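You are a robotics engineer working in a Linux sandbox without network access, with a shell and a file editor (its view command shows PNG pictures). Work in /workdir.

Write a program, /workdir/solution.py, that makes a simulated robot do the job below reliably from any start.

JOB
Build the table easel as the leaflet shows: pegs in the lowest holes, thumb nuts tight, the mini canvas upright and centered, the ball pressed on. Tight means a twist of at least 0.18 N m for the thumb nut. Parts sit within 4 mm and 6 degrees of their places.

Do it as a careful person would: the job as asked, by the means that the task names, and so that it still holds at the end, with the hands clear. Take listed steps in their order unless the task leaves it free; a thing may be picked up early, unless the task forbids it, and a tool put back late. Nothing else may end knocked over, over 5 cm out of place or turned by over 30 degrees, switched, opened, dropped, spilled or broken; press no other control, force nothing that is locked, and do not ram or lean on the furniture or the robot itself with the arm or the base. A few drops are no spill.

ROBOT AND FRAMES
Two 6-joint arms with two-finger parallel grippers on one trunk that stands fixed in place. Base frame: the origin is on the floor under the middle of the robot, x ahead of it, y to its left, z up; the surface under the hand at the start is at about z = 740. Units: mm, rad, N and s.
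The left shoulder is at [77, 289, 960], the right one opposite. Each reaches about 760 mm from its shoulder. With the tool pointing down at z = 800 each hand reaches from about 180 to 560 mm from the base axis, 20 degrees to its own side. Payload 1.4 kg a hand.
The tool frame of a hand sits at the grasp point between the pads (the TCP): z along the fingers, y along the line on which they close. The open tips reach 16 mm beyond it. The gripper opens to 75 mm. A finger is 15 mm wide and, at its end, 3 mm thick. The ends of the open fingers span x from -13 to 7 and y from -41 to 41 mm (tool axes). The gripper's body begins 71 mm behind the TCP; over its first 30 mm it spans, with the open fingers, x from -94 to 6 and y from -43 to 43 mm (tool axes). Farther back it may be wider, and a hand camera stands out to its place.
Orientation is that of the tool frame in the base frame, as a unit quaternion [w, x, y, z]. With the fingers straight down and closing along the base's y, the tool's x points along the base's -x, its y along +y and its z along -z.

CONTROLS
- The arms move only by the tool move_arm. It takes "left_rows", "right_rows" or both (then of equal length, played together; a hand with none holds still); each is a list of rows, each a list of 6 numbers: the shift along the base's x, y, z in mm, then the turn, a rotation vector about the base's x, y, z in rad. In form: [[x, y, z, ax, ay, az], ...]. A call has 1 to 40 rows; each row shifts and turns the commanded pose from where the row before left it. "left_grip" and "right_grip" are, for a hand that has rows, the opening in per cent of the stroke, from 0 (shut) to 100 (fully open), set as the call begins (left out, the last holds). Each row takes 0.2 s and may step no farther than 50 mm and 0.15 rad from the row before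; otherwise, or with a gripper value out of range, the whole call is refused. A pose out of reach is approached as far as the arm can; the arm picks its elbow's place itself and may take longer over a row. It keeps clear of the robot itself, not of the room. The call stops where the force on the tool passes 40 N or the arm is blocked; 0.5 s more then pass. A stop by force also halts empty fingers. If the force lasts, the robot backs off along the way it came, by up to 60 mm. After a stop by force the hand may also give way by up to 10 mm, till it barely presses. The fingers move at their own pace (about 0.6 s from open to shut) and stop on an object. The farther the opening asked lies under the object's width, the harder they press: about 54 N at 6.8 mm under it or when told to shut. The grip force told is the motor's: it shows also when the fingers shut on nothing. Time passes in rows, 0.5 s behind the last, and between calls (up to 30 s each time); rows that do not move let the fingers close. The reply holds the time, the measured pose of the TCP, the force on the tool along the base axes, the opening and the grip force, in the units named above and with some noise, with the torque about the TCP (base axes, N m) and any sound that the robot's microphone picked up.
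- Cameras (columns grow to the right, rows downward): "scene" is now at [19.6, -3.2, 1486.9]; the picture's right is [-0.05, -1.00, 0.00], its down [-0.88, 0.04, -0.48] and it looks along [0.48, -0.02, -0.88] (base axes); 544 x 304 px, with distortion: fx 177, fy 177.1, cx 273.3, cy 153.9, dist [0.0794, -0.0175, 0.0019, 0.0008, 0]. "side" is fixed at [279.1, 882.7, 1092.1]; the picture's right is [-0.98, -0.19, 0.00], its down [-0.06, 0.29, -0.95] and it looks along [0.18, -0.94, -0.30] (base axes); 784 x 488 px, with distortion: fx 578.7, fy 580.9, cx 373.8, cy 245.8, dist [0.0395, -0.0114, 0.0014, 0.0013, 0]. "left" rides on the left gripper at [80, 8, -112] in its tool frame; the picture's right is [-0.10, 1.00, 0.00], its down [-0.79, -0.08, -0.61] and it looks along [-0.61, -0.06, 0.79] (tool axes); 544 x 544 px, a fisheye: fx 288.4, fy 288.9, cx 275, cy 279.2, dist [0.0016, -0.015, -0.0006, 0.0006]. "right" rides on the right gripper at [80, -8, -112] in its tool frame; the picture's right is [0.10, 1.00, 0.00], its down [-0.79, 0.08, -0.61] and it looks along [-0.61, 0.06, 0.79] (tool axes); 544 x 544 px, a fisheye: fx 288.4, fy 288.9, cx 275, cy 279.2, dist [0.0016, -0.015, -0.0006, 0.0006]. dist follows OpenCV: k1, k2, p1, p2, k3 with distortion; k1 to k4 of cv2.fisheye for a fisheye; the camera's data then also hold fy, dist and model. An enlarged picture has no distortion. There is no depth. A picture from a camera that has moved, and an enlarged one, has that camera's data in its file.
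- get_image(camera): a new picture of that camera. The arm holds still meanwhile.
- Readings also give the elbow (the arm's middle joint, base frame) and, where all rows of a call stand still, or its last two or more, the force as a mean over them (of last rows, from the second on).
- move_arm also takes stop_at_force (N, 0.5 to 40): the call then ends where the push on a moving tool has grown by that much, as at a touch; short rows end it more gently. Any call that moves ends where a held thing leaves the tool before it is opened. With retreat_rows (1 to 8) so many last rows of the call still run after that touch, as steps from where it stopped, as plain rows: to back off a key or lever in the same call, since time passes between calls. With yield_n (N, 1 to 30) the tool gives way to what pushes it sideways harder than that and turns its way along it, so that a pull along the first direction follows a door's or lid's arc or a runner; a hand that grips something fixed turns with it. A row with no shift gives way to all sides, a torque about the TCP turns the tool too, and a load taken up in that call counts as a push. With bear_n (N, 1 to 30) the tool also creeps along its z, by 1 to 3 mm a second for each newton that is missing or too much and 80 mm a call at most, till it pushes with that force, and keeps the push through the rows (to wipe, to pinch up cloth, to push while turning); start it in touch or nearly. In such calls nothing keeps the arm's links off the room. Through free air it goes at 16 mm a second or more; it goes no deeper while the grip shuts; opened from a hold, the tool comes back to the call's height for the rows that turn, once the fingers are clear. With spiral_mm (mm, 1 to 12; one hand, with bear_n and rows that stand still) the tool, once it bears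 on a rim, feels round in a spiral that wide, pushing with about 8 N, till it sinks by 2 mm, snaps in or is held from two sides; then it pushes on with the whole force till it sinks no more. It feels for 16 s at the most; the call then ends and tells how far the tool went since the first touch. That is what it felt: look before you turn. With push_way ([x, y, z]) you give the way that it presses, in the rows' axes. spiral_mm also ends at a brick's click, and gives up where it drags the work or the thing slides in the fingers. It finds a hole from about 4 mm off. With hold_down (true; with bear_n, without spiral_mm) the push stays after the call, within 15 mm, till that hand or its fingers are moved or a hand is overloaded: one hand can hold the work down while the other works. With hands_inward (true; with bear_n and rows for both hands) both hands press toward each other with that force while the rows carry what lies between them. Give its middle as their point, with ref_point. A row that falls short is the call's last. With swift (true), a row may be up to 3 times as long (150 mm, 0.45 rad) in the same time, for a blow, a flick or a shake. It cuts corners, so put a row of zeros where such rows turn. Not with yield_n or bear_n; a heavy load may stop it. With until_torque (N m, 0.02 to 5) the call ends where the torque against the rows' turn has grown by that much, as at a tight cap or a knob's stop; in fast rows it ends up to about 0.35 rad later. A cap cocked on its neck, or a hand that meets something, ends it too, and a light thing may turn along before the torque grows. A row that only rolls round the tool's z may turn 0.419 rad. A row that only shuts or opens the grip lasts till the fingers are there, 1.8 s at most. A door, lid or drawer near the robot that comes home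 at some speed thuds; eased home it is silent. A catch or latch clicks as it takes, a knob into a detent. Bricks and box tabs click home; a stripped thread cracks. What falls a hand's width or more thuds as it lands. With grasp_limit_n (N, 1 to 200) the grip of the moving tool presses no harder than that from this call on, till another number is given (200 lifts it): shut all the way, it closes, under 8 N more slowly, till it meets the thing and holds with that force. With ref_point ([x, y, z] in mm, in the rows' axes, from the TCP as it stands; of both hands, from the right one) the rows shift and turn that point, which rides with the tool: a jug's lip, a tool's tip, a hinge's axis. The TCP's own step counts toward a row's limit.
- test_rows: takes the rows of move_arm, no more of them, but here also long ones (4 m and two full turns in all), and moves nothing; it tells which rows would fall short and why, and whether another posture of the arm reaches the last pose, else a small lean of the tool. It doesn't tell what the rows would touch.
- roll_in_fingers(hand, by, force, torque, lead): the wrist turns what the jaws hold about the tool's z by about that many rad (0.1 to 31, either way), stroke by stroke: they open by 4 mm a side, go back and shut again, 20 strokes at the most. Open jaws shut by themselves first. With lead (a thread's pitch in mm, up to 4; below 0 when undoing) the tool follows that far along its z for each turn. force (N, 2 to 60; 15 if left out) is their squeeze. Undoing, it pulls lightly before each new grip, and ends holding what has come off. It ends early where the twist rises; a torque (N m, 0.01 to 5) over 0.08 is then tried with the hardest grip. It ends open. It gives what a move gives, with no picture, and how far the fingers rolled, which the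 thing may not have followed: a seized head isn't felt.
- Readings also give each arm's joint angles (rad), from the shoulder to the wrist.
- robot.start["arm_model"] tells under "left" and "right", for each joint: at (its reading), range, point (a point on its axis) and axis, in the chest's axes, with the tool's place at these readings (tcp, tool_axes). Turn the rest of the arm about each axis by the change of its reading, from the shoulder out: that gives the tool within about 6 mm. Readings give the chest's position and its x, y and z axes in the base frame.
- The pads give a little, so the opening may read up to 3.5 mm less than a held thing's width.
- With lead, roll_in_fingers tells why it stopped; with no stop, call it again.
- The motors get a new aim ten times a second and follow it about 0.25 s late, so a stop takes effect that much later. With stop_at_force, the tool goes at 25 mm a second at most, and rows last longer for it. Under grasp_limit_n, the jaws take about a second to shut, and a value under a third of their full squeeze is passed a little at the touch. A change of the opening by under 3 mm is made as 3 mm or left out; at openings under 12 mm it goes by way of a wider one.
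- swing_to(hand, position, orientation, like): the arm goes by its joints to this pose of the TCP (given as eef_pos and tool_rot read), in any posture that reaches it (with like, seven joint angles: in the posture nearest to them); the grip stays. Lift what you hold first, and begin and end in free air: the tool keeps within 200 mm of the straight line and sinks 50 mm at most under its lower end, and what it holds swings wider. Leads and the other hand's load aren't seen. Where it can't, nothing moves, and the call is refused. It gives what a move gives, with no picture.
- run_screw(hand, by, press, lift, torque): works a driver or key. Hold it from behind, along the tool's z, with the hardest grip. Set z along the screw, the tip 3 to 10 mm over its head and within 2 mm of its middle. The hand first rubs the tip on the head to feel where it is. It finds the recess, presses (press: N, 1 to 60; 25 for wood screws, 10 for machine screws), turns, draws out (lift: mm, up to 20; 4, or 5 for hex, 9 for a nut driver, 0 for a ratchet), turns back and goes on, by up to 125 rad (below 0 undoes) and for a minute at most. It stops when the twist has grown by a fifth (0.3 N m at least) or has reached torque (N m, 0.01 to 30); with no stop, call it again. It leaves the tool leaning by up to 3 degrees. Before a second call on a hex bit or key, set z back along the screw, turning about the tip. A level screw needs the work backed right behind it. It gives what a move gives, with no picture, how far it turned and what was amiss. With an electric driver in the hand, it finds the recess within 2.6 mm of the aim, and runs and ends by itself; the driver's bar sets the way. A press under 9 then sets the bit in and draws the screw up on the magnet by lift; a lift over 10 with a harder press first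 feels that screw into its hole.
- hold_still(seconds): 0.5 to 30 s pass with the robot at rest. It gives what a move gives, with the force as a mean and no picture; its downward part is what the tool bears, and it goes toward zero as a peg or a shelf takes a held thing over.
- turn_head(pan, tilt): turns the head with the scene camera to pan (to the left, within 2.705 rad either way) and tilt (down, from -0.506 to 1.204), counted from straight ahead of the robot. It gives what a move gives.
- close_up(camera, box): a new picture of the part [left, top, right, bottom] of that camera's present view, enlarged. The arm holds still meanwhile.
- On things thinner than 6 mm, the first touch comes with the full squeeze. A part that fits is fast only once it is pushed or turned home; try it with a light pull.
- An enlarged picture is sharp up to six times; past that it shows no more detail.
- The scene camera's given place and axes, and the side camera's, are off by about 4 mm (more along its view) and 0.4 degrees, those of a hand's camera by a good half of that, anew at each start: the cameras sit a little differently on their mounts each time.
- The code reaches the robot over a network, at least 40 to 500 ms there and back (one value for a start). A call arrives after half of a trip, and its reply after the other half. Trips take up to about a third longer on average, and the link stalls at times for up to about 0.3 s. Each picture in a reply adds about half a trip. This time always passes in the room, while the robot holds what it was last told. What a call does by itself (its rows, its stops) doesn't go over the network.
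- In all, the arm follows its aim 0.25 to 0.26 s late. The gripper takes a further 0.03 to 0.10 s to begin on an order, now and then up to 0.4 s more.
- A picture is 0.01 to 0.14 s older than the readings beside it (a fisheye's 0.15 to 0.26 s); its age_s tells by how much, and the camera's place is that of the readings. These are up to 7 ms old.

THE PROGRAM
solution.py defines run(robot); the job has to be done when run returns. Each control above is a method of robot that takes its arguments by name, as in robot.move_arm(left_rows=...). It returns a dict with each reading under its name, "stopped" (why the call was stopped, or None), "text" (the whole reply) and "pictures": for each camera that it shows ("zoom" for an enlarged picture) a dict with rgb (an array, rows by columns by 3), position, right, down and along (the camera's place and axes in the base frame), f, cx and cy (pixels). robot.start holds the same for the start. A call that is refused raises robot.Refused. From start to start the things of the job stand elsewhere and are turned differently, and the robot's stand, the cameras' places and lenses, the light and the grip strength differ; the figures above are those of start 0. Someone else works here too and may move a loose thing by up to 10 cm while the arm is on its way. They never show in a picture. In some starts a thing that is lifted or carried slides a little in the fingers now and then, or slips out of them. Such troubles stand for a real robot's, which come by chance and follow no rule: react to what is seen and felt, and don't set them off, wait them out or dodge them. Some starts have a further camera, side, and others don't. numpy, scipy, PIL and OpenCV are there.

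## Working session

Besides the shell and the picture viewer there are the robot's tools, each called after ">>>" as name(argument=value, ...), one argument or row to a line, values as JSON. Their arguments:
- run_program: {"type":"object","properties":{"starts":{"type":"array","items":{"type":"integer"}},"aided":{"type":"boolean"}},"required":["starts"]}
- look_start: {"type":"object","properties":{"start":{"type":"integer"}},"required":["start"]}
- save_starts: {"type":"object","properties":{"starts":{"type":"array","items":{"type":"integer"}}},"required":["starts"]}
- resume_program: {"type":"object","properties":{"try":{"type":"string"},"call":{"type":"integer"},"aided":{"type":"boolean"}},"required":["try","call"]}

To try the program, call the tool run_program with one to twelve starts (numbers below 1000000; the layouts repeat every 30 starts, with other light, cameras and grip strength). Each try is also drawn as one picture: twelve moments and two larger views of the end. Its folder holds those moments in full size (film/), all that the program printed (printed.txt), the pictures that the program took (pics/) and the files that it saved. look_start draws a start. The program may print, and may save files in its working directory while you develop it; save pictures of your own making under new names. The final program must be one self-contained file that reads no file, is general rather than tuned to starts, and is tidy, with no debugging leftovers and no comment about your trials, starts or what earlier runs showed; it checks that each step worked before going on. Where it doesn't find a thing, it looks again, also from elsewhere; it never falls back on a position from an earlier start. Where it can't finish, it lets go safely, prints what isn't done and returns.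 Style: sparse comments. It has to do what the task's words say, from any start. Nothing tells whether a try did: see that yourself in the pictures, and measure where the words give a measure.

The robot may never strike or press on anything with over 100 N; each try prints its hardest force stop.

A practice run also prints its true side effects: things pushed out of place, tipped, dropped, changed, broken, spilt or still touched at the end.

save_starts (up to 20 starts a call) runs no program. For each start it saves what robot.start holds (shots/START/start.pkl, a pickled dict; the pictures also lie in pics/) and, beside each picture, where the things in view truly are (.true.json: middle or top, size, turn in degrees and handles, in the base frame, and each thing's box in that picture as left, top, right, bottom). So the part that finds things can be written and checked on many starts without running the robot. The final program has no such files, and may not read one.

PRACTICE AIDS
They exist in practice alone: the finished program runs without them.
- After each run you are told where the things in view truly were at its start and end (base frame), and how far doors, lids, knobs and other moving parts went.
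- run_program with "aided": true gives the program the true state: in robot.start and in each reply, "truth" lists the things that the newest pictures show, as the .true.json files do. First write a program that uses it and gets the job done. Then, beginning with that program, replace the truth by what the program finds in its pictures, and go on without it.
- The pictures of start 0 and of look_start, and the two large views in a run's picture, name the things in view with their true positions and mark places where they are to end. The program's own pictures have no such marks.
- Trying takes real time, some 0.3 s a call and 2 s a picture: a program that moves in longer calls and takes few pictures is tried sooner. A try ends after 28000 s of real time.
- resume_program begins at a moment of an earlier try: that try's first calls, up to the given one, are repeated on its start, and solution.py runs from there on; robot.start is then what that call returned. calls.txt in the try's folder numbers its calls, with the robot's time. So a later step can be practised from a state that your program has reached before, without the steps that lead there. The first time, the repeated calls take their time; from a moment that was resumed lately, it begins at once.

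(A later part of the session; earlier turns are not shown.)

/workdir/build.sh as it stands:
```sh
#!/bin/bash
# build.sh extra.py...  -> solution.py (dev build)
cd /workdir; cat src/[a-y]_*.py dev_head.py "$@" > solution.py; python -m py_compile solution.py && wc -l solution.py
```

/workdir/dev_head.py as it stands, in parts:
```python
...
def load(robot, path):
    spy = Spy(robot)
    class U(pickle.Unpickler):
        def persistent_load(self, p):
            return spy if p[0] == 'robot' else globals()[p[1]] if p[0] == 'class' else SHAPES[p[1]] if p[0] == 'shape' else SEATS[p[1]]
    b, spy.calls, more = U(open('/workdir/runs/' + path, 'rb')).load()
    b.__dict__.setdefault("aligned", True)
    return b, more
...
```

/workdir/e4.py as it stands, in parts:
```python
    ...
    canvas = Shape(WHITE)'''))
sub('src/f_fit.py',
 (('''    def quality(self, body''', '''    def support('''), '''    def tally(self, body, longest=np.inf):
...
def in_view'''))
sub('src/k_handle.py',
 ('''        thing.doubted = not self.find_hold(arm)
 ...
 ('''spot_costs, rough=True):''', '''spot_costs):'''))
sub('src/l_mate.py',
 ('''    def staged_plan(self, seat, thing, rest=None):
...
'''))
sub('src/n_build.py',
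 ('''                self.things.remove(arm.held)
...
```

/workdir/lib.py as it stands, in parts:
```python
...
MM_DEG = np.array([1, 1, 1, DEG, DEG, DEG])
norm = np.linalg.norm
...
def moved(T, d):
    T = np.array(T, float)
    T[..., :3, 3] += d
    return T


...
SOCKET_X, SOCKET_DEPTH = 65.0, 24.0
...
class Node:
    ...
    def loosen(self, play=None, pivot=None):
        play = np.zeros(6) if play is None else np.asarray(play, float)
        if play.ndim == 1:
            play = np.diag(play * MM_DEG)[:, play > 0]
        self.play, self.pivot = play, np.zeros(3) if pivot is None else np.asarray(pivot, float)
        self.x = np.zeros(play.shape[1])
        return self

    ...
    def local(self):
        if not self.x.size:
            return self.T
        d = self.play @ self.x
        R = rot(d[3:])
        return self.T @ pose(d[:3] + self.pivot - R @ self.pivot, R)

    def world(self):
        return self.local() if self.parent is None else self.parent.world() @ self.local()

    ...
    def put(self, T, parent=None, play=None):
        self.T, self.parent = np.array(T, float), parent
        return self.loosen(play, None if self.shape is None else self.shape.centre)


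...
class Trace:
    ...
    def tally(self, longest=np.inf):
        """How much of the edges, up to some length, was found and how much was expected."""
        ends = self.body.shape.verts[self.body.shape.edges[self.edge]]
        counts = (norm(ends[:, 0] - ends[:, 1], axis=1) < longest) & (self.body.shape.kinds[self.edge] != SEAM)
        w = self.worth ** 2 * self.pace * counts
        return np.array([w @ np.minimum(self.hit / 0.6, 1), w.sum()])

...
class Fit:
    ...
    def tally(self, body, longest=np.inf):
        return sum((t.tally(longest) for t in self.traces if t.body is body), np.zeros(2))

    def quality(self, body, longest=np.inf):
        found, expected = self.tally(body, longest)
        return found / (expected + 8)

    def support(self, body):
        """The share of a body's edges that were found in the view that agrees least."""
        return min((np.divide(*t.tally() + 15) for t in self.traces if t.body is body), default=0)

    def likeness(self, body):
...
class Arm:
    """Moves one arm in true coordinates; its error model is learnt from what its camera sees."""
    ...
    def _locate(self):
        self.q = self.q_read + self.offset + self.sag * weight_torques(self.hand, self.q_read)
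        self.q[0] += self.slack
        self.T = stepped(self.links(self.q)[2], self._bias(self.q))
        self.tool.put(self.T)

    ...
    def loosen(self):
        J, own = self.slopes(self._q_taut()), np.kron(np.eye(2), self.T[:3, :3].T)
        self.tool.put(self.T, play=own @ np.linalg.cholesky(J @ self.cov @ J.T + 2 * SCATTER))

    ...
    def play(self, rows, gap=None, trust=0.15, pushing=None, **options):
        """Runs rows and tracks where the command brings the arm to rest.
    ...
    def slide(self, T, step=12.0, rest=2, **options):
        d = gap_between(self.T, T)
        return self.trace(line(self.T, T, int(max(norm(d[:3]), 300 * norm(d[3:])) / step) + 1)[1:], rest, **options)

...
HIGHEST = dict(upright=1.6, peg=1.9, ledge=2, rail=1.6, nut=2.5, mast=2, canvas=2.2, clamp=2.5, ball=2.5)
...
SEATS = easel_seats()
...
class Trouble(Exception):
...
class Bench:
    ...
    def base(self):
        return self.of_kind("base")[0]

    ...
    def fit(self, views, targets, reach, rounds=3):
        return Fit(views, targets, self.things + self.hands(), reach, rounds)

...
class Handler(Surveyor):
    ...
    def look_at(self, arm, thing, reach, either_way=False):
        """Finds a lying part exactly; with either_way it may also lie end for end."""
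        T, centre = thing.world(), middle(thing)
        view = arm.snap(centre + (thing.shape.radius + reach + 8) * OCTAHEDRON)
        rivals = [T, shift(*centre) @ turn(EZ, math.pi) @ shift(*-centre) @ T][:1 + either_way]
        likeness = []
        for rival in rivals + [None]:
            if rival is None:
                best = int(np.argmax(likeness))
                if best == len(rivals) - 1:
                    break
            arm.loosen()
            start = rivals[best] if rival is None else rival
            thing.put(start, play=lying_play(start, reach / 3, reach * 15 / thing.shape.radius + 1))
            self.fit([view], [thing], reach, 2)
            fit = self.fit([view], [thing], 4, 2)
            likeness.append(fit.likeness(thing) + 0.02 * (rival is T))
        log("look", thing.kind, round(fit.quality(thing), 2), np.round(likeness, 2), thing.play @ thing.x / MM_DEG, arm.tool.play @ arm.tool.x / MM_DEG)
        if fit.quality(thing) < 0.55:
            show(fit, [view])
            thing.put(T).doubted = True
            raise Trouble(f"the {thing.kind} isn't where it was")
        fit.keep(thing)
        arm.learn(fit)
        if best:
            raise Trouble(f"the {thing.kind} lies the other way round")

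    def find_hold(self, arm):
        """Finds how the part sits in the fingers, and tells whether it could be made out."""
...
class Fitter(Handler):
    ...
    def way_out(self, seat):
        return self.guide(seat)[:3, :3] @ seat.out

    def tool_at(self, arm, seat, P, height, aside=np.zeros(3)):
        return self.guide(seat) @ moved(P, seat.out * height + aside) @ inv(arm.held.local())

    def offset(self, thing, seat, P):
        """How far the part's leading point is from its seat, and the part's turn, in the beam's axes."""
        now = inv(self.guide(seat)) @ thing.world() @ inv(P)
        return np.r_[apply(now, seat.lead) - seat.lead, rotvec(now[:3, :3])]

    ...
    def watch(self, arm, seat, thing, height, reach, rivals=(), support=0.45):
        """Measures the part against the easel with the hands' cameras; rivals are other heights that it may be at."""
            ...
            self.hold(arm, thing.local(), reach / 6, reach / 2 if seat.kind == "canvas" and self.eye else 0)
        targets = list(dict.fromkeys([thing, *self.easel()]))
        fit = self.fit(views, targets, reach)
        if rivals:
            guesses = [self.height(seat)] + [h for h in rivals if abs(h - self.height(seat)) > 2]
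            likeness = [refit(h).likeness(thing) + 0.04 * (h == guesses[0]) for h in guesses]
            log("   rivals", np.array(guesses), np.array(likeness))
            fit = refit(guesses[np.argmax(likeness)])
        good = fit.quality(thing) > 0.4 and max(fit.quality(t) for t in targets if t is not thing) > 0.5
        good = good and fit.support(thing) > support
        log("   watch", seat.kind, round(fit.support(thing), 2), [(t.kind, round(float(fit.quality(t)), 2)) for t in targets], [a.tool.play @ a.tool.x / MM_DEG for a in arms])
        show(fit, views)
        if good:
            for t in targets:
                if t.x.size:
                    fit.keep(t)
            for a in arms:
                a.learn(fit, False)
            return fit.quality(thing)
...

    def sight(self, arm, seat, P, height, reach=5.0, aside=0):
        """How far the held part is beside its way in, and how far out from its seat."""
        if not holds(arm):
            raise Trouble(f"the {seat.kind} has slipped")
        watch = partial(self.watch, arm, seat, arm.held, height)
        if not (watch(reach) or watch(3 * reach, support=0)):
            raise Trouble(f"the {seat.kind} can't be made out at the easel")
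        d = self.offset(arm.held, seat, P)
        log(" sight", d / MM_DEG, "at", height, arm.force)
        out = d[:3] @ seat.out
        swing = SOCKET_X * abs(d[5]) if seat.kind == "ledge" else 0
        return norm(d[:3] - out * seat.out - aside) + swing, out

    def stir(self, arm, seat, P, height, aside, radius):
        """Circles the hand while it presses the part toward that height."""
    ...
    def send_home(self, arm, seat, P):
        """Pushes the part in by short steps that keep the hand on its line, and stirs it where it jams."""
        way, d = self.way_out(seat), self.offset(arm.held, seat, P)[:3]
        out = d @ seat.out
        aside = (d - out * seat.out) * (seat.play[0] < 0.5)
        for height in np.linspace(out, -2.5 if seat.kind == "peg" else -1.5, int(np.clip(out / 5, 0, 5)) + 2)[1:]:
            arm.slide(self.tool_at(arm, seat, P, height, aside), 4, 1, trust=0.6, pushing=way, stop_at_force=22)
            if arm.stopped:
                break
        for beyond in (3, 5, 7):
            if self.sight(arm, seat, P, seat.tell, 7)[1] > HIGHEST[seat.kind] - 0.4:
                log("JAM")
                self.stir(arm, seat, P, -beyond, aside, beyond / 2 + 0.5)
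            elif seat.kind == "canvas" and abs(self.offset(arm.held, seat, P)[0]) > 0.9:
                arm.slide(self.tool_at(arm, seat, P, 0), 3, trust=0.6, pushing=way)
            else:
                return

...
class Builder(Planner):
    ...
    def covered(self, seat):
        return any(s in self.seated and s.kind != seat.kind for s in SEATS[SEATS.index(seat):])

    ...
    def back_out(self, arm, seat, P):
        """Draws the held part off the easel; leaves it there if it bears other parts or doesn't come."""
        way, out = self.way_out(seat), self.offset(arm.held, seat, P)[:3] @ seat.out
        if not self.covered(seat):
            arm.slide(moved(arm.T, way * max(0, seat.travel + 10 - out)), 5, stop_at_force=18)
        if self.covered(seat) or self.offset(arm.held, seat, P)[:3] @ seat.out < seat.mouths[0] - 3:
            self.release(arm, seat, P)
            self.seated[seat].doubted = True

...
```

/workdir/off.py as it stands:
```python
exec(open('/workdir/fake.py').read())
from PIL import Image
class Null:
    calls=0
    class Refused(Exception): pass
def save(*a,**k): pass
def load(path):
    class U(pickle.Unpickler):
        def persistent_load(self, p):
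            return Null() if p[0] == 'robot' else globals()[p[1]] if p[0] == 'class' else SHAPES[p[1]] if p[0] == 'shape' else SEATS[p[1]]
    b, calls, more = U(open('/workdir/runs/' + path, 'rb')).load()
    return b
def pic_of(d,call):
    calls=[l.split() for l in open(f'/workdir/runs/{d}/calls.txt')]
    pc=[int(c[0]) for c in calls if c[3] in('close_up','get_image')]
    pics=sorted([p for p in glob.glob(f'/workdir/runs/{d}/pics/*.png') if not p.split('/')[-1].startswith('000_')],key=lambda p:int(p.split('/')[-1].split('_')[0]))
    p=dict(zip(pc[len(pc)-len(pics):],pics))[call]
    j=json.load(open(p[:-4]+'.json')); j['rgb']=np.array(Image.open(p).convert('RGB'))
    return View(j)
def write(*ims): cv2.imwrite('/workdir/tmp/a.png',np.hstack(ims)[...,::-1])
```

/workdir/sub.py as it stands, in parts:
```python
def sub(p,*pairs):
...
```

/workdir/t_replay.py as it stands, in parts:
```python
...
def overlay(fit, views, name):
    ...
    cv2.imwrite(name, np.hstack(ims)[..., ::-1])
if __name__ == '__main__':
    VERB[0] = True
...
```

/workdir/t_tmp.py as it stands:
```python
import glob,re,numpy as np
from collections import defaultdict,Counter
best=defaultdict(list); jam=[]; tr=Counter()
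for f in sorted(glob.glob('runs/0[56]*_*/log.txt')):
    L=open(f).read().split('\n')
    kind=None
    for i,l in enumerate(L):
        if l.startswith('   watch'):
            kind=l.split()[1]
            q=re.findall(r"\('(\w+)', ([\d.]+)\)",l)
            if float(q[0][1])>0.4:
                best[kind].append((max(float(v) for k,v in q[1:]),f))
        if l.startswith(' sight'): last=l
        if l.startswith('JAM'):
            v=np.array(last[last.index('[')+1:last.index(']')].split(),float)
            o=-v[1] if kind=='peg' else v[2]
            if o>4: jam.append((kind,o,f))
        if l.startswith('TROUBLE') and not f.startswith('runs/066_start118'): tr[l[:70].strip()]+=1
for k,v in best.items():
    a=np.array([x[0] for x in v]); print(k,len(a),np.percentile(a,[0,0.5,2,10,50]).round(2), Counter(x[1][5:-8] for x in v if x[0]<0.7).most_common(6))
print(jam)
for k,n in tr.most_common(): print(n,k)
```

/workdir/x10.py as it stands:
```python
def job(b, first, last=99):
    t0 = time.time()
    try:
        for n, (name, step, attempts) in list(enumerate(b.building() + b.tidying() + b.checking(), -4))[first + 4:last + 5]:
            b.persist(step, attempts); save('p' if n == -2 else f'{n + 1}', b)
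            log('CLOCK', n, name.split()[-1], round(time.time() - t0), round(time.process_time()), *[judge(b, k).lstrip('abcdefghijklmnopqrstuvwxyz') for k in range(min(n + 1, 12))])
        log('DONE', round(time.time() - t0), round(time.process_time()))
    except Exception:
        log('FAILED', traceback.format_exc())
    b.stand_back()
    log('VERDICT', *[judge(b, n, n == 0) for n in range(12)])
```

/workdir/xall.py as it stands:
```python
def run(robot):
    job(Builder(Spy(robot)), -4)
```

```bash
cd /workdir; cat src/[a-y]_*.py > lib.py; cat > t_rew.py <<'E'
exec(open('/workdir/t_replay.py').read().split("if __name__")[0])
def log(*a):
    if a[0] in ('   watch',' sight'): print(*a)
def rewatch(d, n, reach):
    f = sorted(glob.glob(f'/workdir/runs/{d}/state_{n}h*'))[0]
    call = int(re.findall(r'h(\d+)\.pkl', f)[0])
    b, old = load(f.split('runs/')[1]), load(f'{d}/state_{n}.pkl')
    b.base().put(old.base().world())
    for s, t in old.seated.items(): b.seated[s].put(t.local(), b.base())
    for a, o in zip(b.arms, old.arms):
        if not a.held: a.bias, a.bias_at = o.bias, o.bias_at
        else: a.bias = np.zeros(6)
        a._locate()
    arm = next(a for a in b.arms if a.held); seat = SEATS[n]
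    k = (1 + len(seat.details)) * (2 if b.eye else 1)
    pcs = list(range(call - k + 1, call + 1))
    def snap(a, points=None):
        v = pic_of(d, pcs.pop(0)); v.node = a.lens; a.loosen(); return v
    Arm.snap = snap
    if b.eye: b.eye.loosen(); print('eye sd', np.sqrt(np.diag(b.eye.tool.play @ b.eye.tool.play.T)) / MM_DEG, b.eye.q)
    return b, b.watch(arm, seat, arm.held, seat.mouths[0], reach)
if __name__ == '__main__':
    def show(fit, views):
        overlay(fit, views, '/workdir/tmp/a.jpg')
        print([np.round(sum((t.tally() for t in fit.traces if t.view is v and t.body.parent is not None and t.body.parent.shape is not None or t.view is v and t.body.kind=='base'), np.zeros(2))) for v in views])
    for reach in (8, 14, 24): rewatch(sys.argv[1], int(sys.argv[2]), reach)
E
python t_rew.py 066_start181 5
```

```text
eye sd [1.14 0.99 1.05 0.21 0.23 0.21] [0.21 0.89 0.8  1.1  0.44 0.93]
   watch rail 0.19 [('rail', 0.55), ('base', 0.6), ('upright', 0.2), ('upright', 0.17), ('peg', 0.0), ('peg', 0.0), ('ledge', 0.59)] [array([-0.16, -0.06, -1.95, -0.09,  0.46, -0.17]), array([ 1.15, -2.02, -1.19,  0.12,  0.11,  0.23])]
[array([917., 972.]), array([1760., 2084.]), array([58., 70.]), array([ 652., 1589.]), array([159., 705.]), array([ 475., 2361.])]
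eye sd [1.14 0.99 1.05 0.21 0.23 0.21] [0.21 0.89 0.8  1.1  0.44 0.93]
   watch rail 0.73 [('rail', 0.82), ('base', 0.87), ('upright', 0.89), ('upright', 0.75), ('peg', 0.0), ('peg', 0.0), ('ledge', 0.96)] [array([ 0.24, -1.94, -1.98, -0.01,  0.35,  0.01]), array([ 2.85, -0.86, -1.22, -0.01,  0.34, -0.05])]
[array([888., 948.]), array([1771., 2105.]), array([62., 72.]), array([1396., 1535.]), array([491., 513.]), array([1915., 2088.])]
eye sd [1.14 0.99 1.05 0.21 0.23 0.21] [0.21 0.89 0.8  1.1  0.44 0.93]
   watch rail 0.73 [('rail', 0.82), ('base', 0.86), ('upright', 0.85), ('upright', 0.75), ('peg', 0.0), ('peg', 0.0), ('ledge', 0.96)] [array([ 0.25, -2.03, -2.02,  0.04,  0.33,  0.01]), array([ 2.92, -1.03, -1.3 , -0.01,  0.31, -0.01])]
[array([905., 963.]), array([1792., 2128.]), array([58., 69.]), array([1389., 1531.]), array([469., 520.]), array([1915., 2091.])]
```

```bash
cd /workdir; grep -H ^VERDICT runs/0[56]*/log.txt | python -c "
import sys,re,numpy as np
from collections import defaultdict
D=defaultdict(list)
for l in sys.stdin:
    for k,v in re.findall(r'(\w+)\[([-\d,]+)\]',l):
        v=np.array(v.split(','),int); D[k].append((np.linalg.norm(v),v.tolist(),l[5:17]))
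for k,v in D.items():
    a=np.array([x[0] for x in v]); print(k,len(a),np.percentile(a,[50,90]).round(1),[(x[1],x[2]) for x in sorted(v)[::-1] if 3.4<x[0]<30][:9])
"
```

```text
upright 106 [1.  1.4] []
peg 106 [1.4 2.4] [([0, -18, -6], '066_start118'), ([0, -4, -1], '061_start118')]
ledge 53 [1.4 1.7] []
rail 53 [2.2 3.1] [([0, 4, 0], '063_start152')]
nut 106 [1.4 2.4] [([0, 4, 1], '063_start152')]
mast 53 [2.  3.2] [([1, 4, 0], '063_start152')]
canvas 53 [ 3.3 17.9] [([-21, 2, -1], '061_start114'), ([0, 5, -1], '063_start152'), ([-4, 3, -1], '061_start118'), ([-2, 4, -1], '056_start78/'), ([-2, 4, -1], '052_start78/'), ([-1, 4, -1], '061_start121'), ([-1, 4, -1], '061_start113'), ([0, 4, -1], '066_start152'), ([0, 4, -1], '063_start151')]
clamp 53 [3.3 6. ] [([1, 6, -1], '063_start152'), ([2, 5, -1], '061_start91/'), ([1, 5, -1], '052_start78/'), ([2, 4, -1], '066_start172'), ([1, 4, -1], '066_start152'), ([1, 4, -1], '061_start113'), ([1, 4, -1], '052_start66/'), ([-1, 4, -1], '063_start157'), ([-1, 4, -1], '063_start154')]
ball 53 [4.5 7.1] [([2, 7, -1], '063_start152'), ([1, 6, -1], '061_start91/'), ([0, 6, -1], '052_start78/'), ([2, 5, -2], '066_start152'), ([1, 5, -2], '052_start66/'), ([-1, 5, -2], '061_start83/'), ([0, 5, -2], '063_start156'), ([1, 4, -2], '066_start172'), ([1, 4, -2], '062_start146')]
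```

```bash
cd /workdir; cat src/l_nut.py; cat x20.py
```

```text
# ---------------------------------------------------------------- the thumb nuts and the ball

NOTCH = 7.5 * DEG
KNOB_PITCHES = np.arange(-6, 7) * NOTCH
KNOB_GRIPS = np.array([frame((0, 0, 13), rot(EY * a) @ -EZ, EY) @ shift(z=-PAD) for a in KNOB_PITCHES])
KNOB_GAP, TWIST = 37.0, 0.28


class Fastener(Fitter):
    def knob_frame(self, seat):
        return pose(self.seated[seat].world()[:3, 3], self.beam()[:3, :3])

    def stroke_plan(self, seat, wanted):
        """The arm, the grip and the angle of the longest stroke round a knob's axis, up to the notches wanted."""
        grips = np.array([turn(EZ, -a * NOTCH) for a in range(48)]) @ KNOB_GRIPS[:, None]
        T = self.knob_frame(seat) @ grips
        runs = np.stack([T, T @ shift(z=-30)], 2)
        bodies = [t for t in self.things if t is not self.seated[seat]] + self.fixtures
        plans = []
        for arm in self.arms:
            q, room = arm.joints(runs)
            ok = (room > (0.12, 0.05)).all(-1) & (np.abs(q - np.roll(q, 1, 1)).max((2, 3)) < 0.35)
            ok[ok] = self.room_cost(arm, runs[ok], np.full(ok.sum(), KNOB_GAP + 3), bodies) < 3
            notches = np.cumprod([np.roll(ok, -k, 1) for k in range(wanted + 1)], 0).sum(0) - 1
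            merit = notches - 2 * np.abs(KNOB_PITCHES + 2 * NOTCH)[:, None] + np.clip(room[..., 0], 0, 0.5)
            best = np.unravel_index(merit.argmax(), merit.shape)
            plans.append((merit[best], arm, grips[best], notches[best] * NOTCH))
        return max(plans, key=lambda p: p[0])[1:]

    def straddle(self, seat, wanted):
        """Sets open fingers round a knob that has been put on."""
        arm, grip, span = self.stroke_plan(seat, wanted)
        log("STROKE", arm.hand, span / DEG)
        if span < min(2, wanted - 1) * NOTCH:
            raise Trouble(f"no hand can work the {seat.kind}")
        self.park(self.other(arm))
        self.go(arm, arm.joints(self.knob_frame(seat) @ grip @ shift(z=-30))[0], KNOB_GAP + 3)
        for back in (12, 0):
            self.find_seated(arm, seat)
            arm.slide(self.knob_frame(seat) @ grip @ shift(z=-back), 6, trust=0.4)
        return arm, grip, span

    def wind(self, arm, seat, grip, angle, pace=NOTCH, **options):
        """Swings the hand round the stud to that angle from the start of its stroke."""
        W = self.knob_frame(seat) @ shift(z=-1)
        now = 1.5 - wrap(yaw_of(inv(W) @ arm.T @ inv(grip)) + 1.5)
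        angles = np.linspace(now, angle, int(abs(angle - now) / pace) + 2)[1:]
        return arm.trace([W @ turn(EZ, -a) @ grip for a in angles], 1, 3, **options)

    def tighten(self, seat):
        """Runs the nut down in long strokes, then makes it tight in a slow one that stops at the twist."""
        arm, grip, span = self.straddle(seat, 21)
        turned, unseen, snug = 0.0, 0.0, False
        while turned < 60:
            angle, pace, stop = (min(span, 26 * DEG), 1.5 * DEG, TWIST) if snug else (span, NOTCH, TWIST / 2)
            reply = self.wind(arm, seat, grip, angle, pace, gap=0, trust=0, until_torque=stop)
            twist = np.dot(reply[arm.hand + "_wrist_torque"], self.beam()[:3, 2])
            met, gripped = "torque" in (arm.stopped or ""), 21 < arm.gap < 28
            log("  stroke", snug, met, round(twist, 2), arm.gap, arm.force)
            if not gripped or arm.stopped and not met:
                self.seated[seat].doubted = True
                raise Trouble("the fingers lost the nut")
            tight, snug = snug and (met or twist > TWIST + 0.04), met or twist > 0.2
            self.wind(arm, seat, grip, 0, gap=KNOB_GAP, trust=0.3)
            turned, unseen = turned + angle, unseen + angle
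            if unseen > 7 or snug:
                unseen = 0.0
                self.find_seated(arm, seat, RIVALS[:3] if tight else ())
                if tight and self.height(seat) < 2.2:
                    self.fastened.add(seat)
                    return self.withdraw(arm)
        raise Trouble("the nut doesn't get tight")

    def press(self, seat):
        """Pushes the ball till it snaps on, keeping the hand on the mast's line as the arm bends."""
        arm, grip, _ = self.straddle(seat, 1)
        for most in (18, 26, 33):
            arm.set_gap(0)
            T, way, depth, snapped = arm.T, self.way_out(seat), 0, False
            while 21 < arm.gap < 28 and depth < 50 and not (snapped or arm.stopped or arm.force @ way > most):
                depth += 2
                snapped = "snap" in arm.trace([moved(T, -way * depth)], trust=0.8, pushing=way)["text"]
                log("  press", depth, arm.force, snapped)
            if not arm.stopped:
                arm.trace(line(moved(T, -way * depth), moved(T, -way), 5), trust=0)
            arm.set_gap(KNOB_GAP)
            if snapped:
                self.fastened.add(seat)
                self.straighten(arm, seat, grip)
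                return self.withdraw(arm)
            self.find_seated(arm, seat)
            arm.slide(T, 3, trust=1)
        self.seated[seat].doubted = True
        raise Trouble("the ball doesn't snap on")

    def straighten(self, arm, seat, grip):
        """Draws the frame forward by the ball, held lightly, and eases it back, so that it sags less in its sockets."""
        self.find_seated(arm, seat)
        arm.slide(self.knob_frame(seat) @ grip, 6, trust=0.4)
        way, back = self.way_out(seat), self.beam()[:3, 1]
        lean = apply(self.guide(seat), seat.lead) - apply(self.beam(), seat.lead)
        upright = moved(arm.T, (lean @ way) * way - lean)
        log("  LEAN", self.beam()[:3, :3].T @ lean)
        try:
            arm.play([STILL] * 8, 0, grasp_limit_n=6)
            for forward in (15, 3):
                arm.slide(moved(upright, -forward * back), 2, trust=0)
                log("  drawn", self.beam()[:3, :3].T @ (arm.T - upright)[:3, 3], arm.gap, arm.force)
        finally:
            arm.set_gap(KNOB_GAP, grasp_limit_n=200)
def lean_trial(b, name, moves, limit=6):
    seat = SEATS[11]
    arm, grip, _ = b.straddle(seat, 1)
    way, back = b.way_out(seat), b.beam()[:3, 1]
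    lean = apply(b.guide(seat), seat.lead) - apply(b.beam(), seat.lead)
    upright = moved(arm.T, (lean @ way) * way - lean)
    at = []
    arm.play([STILL] * 8, 0, grasp_limit_n=limit)
    for forward in moves:
        arm.slide(moved(upright, -forward * back), 2, trust=0)
        at.append(round(float((arm.T - upright)[:3, 3] @ back), 1))
    arm.set_gap(KNOB_GAP, grasp_limit_n=200)
    b.withdraw(arm)
    first = judge(b, 11, True); b0 = b.robot.known['easel base'][0]['centre']
    b.robot.hold_still(seconds=25)
    log('TRIAL', name, 'saw', round(float(lean @ back), 1), 'at', at, 'closing', round(abs(float(arm.T[:3, 1] @ back)), 1), first, judge(b, 11, True), judge(b, 10), judge(b, 9), judge(b, 5), judge(b, 2), b0)
def run(robot):
    b = Builder(Spy(robot))
    job(b, -4)
    if SEATS[11] not in b.fastened: return
    try:
        for name, moves in (('B', (15, 7)), ('C', (15,)), ('D', (22, 11)), ('E', (10,)), ('A', (15, 1))):
            lean_trial(b, 'R', (-12, -4))
            lean_trial(b, name, moves)
    except Exception:
        log('FAILED', traceback.format_exc())
    b.stand_back()
```

```bash
cd /workdir; python - <<'E'
from sub import sub
sub('src/f_fit.py',
('''    def support(self, body):
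        """The share of a body's edges that were found in the view that agrees least."""
        return min((np.divide(*t.tally() + 15) for t in self.traces if t.body is body), default=0)
''','''    def support(self, bodies):
        """The share of the bodies' edges that were found in the view that agrees least."""
        traces = [t for t in self.traces if t.body in bodies]
        return min((np.divide(*sum(t.tally() for t in traces if t.view is view) + 15)
                    for view in {t.view for t in traces}), default=0)
'''))
sub('src/l_mate.py',
('''        good = fit.quality(thing) > 0.4 and max(fit.quality(t) for t in targets if t is not thing) > 0.5
        good = good and fit.support(thing) > support
        log("   watch", seat.kind, round(fit.support(thing), 2), [''',
'''        good = fit.quality(thing) > 0.4 and max(fit.quality(t) for t in targets[1:]) > 0.5
        good = good and min(fit.support([thing]), fit.support(targets[1:])) > support
        log("   watch", seat.kind, round(fit.support([thing]), 2), round(fit.support(targets[1:]), 2), ['''),
('''    def sight(self, arm, seat, P, height, reach=5.0, aside=0):
        """How far the held part is beside its way in, and how far out from its seat."""
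''','''    def sight(self, arm, seat, P, height, reach=5.0, aside=0):
        """How far the held part is beside its way in, and how far out from its seat; for the ledge, its worse end."""
'''),
('''        if not (watch(reach) or watch(3 * reach, support=0)):
            raise Trouble(f"the {seat.kind} can't be made out at the easel")
''','''        if not (watch(reach) or watch(3 * reach, support=0) or self.find_hold(arm) and watch(reach, support=0)):
            raise Trouble(f"the {seat.kind} can't be made out at the easel")
'''),
('''        swing = SOCKET_X * abs(d[5]) if seat.kind == "ledge" else 0
        return norm(d[:3] - out * seat.out - aside) + swing, out
''','''        tilt, swing = SOCKET_X * np.abs(d[4:]) * (seat.kind == "ledge")
        return norm(d[:3] - out * seat.out - aside) + swing, out + tilt
'''),
('''            if self.sight(arm, seat, P, seat.tell, 7)[1] > HIGHEST[seat.kind] - 0.4:
''','''            out = self.sight(arm, seat, P, seat.tell, 7)[1]
            if out > 20:
                raise Trouble(f"the {seat.kind} sticks on its way")
            if out > HIGHEST[seat.kind] - 0.4:
'''))
sub('src/n_build.py',
('''        way, out = self.way_out(seat), self.offset(arm.held, seat, P)[:3] @ seat.out
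        if not self.covered(seat):
            arm.slide(moved(arm.T, way * max(0, seat.travel + 10 - out)), 5, stop_at_force=18)
''','''        d = self.offset(arm.held, seat, P)
        out = d[:3] @ seat.out
        if not self.covered(seat) and out < seat.travel + 10:
            # Level first: a part that is cocked on its guides would take the easel along.
            for height in (out + min(seat.span, SOCKET_X) * abs(d[4]), seat.travel + 10):
                arm.slide(self.tool_at(arm, seat, P, max(height, out + 2), d[:3] - out * seat.out), 5, stop_at_force=18)
'''))
sub('src/k_handle.py',('0.02 * (rival is T)','0.04 * (rival is T)'))
E
grep -n "support" src/*.py | cut -c1-150; sed -i 's/last=l/last=l/' t_tmp.py; cat src/[a-y]_*.py > lib.py; python final.py tmp/f.py; python t_rew.py 066_start181 5 | cut -c1-150
```

```text
src/f_fit.py:225:    def support(self, bodies):
src/l_mate.py:118:    def watch(self, arm, seat, thing, height, reach, rivals=(), support=0.45):
src/l_mate.py:145:        good = good and min(fit.support([thing]), fit.support(targets[1:])) > support
src/l_mate.py:146:        log("   watch", seat.kind, round(fit.support([thing]), 2), round(fit.support(targets[1:]), 2), [(t.kind, round(float(fit.qua
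src/l_mate.py:166:        if not (watch(reach) or watch(3 * reach, support=0) or self.find_hold(arm) and watch(reach, support=0)):
src/l_mate.py:270:        if not (watch(6) or watch(16, support=0)):
undefined set()
unused globals [] ['numpy']
unused attrs set()
2929 lines
eye sd [1.14 0.99 1.05 0.21 0.23 0.21] [0.21 0.89 0.8  1.1  0.44 0.93]
   watch rail 0.19 0.21 [('rail', 0.55), ('base', 0.6), ('upright', 0.2), ('upright', 0.17), ('peg', 0.0), ('peg', 0.0), ('ledge', 0.59)] [array([-0.1
[array([917., 972.]), array([1760., 2084.]), array([58., 70.]), array([ 652., 1589.]), array([159., 705.]), array([ 475., 2361.])]
eye sd [1.14 0.99 1.05 0.21 0.23 0.21] [0.21 0.89 0.8  1.1  0.44 0.93]
   watch rail 0.73 0.84 [('rail', 0.82), ('base', 0.87), ('upright', 0.89), ('upright', 0.75), ('peg', 0.0), ('peg', 0.0), ('ledge', 0.96)] [array([ 0
[array([888., 948.]), array([1771., 2105.]), array([62., 72.]), array([1396., 1535.]), array([491., 513.]), array([1915., 2088.])]
eye sd [1.14 0.99 1.05 0.21 0.23 0.21] [0.21 0.89 0.8  1.1  0.44 0.93]
   watch rail 0.73 0.84 [('rail', 0.82), ('base', 0.86), ('upright', 0.85), ('upright', 0.75), ('peg', 0.0), ('peg', 0.0), ('ledge', 0.96)] [array([ 0
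[array([905., 963.]), array([1792., 2128.]), array([58., 69.]), array([1389., 1531.]), array([469., 520.]), array([1915., 2091.])]
```

```bash
cd /workdir; ./build.sh x10.py xall.py; cp -r src old/src_067
```

```text
3063 solution.py
```

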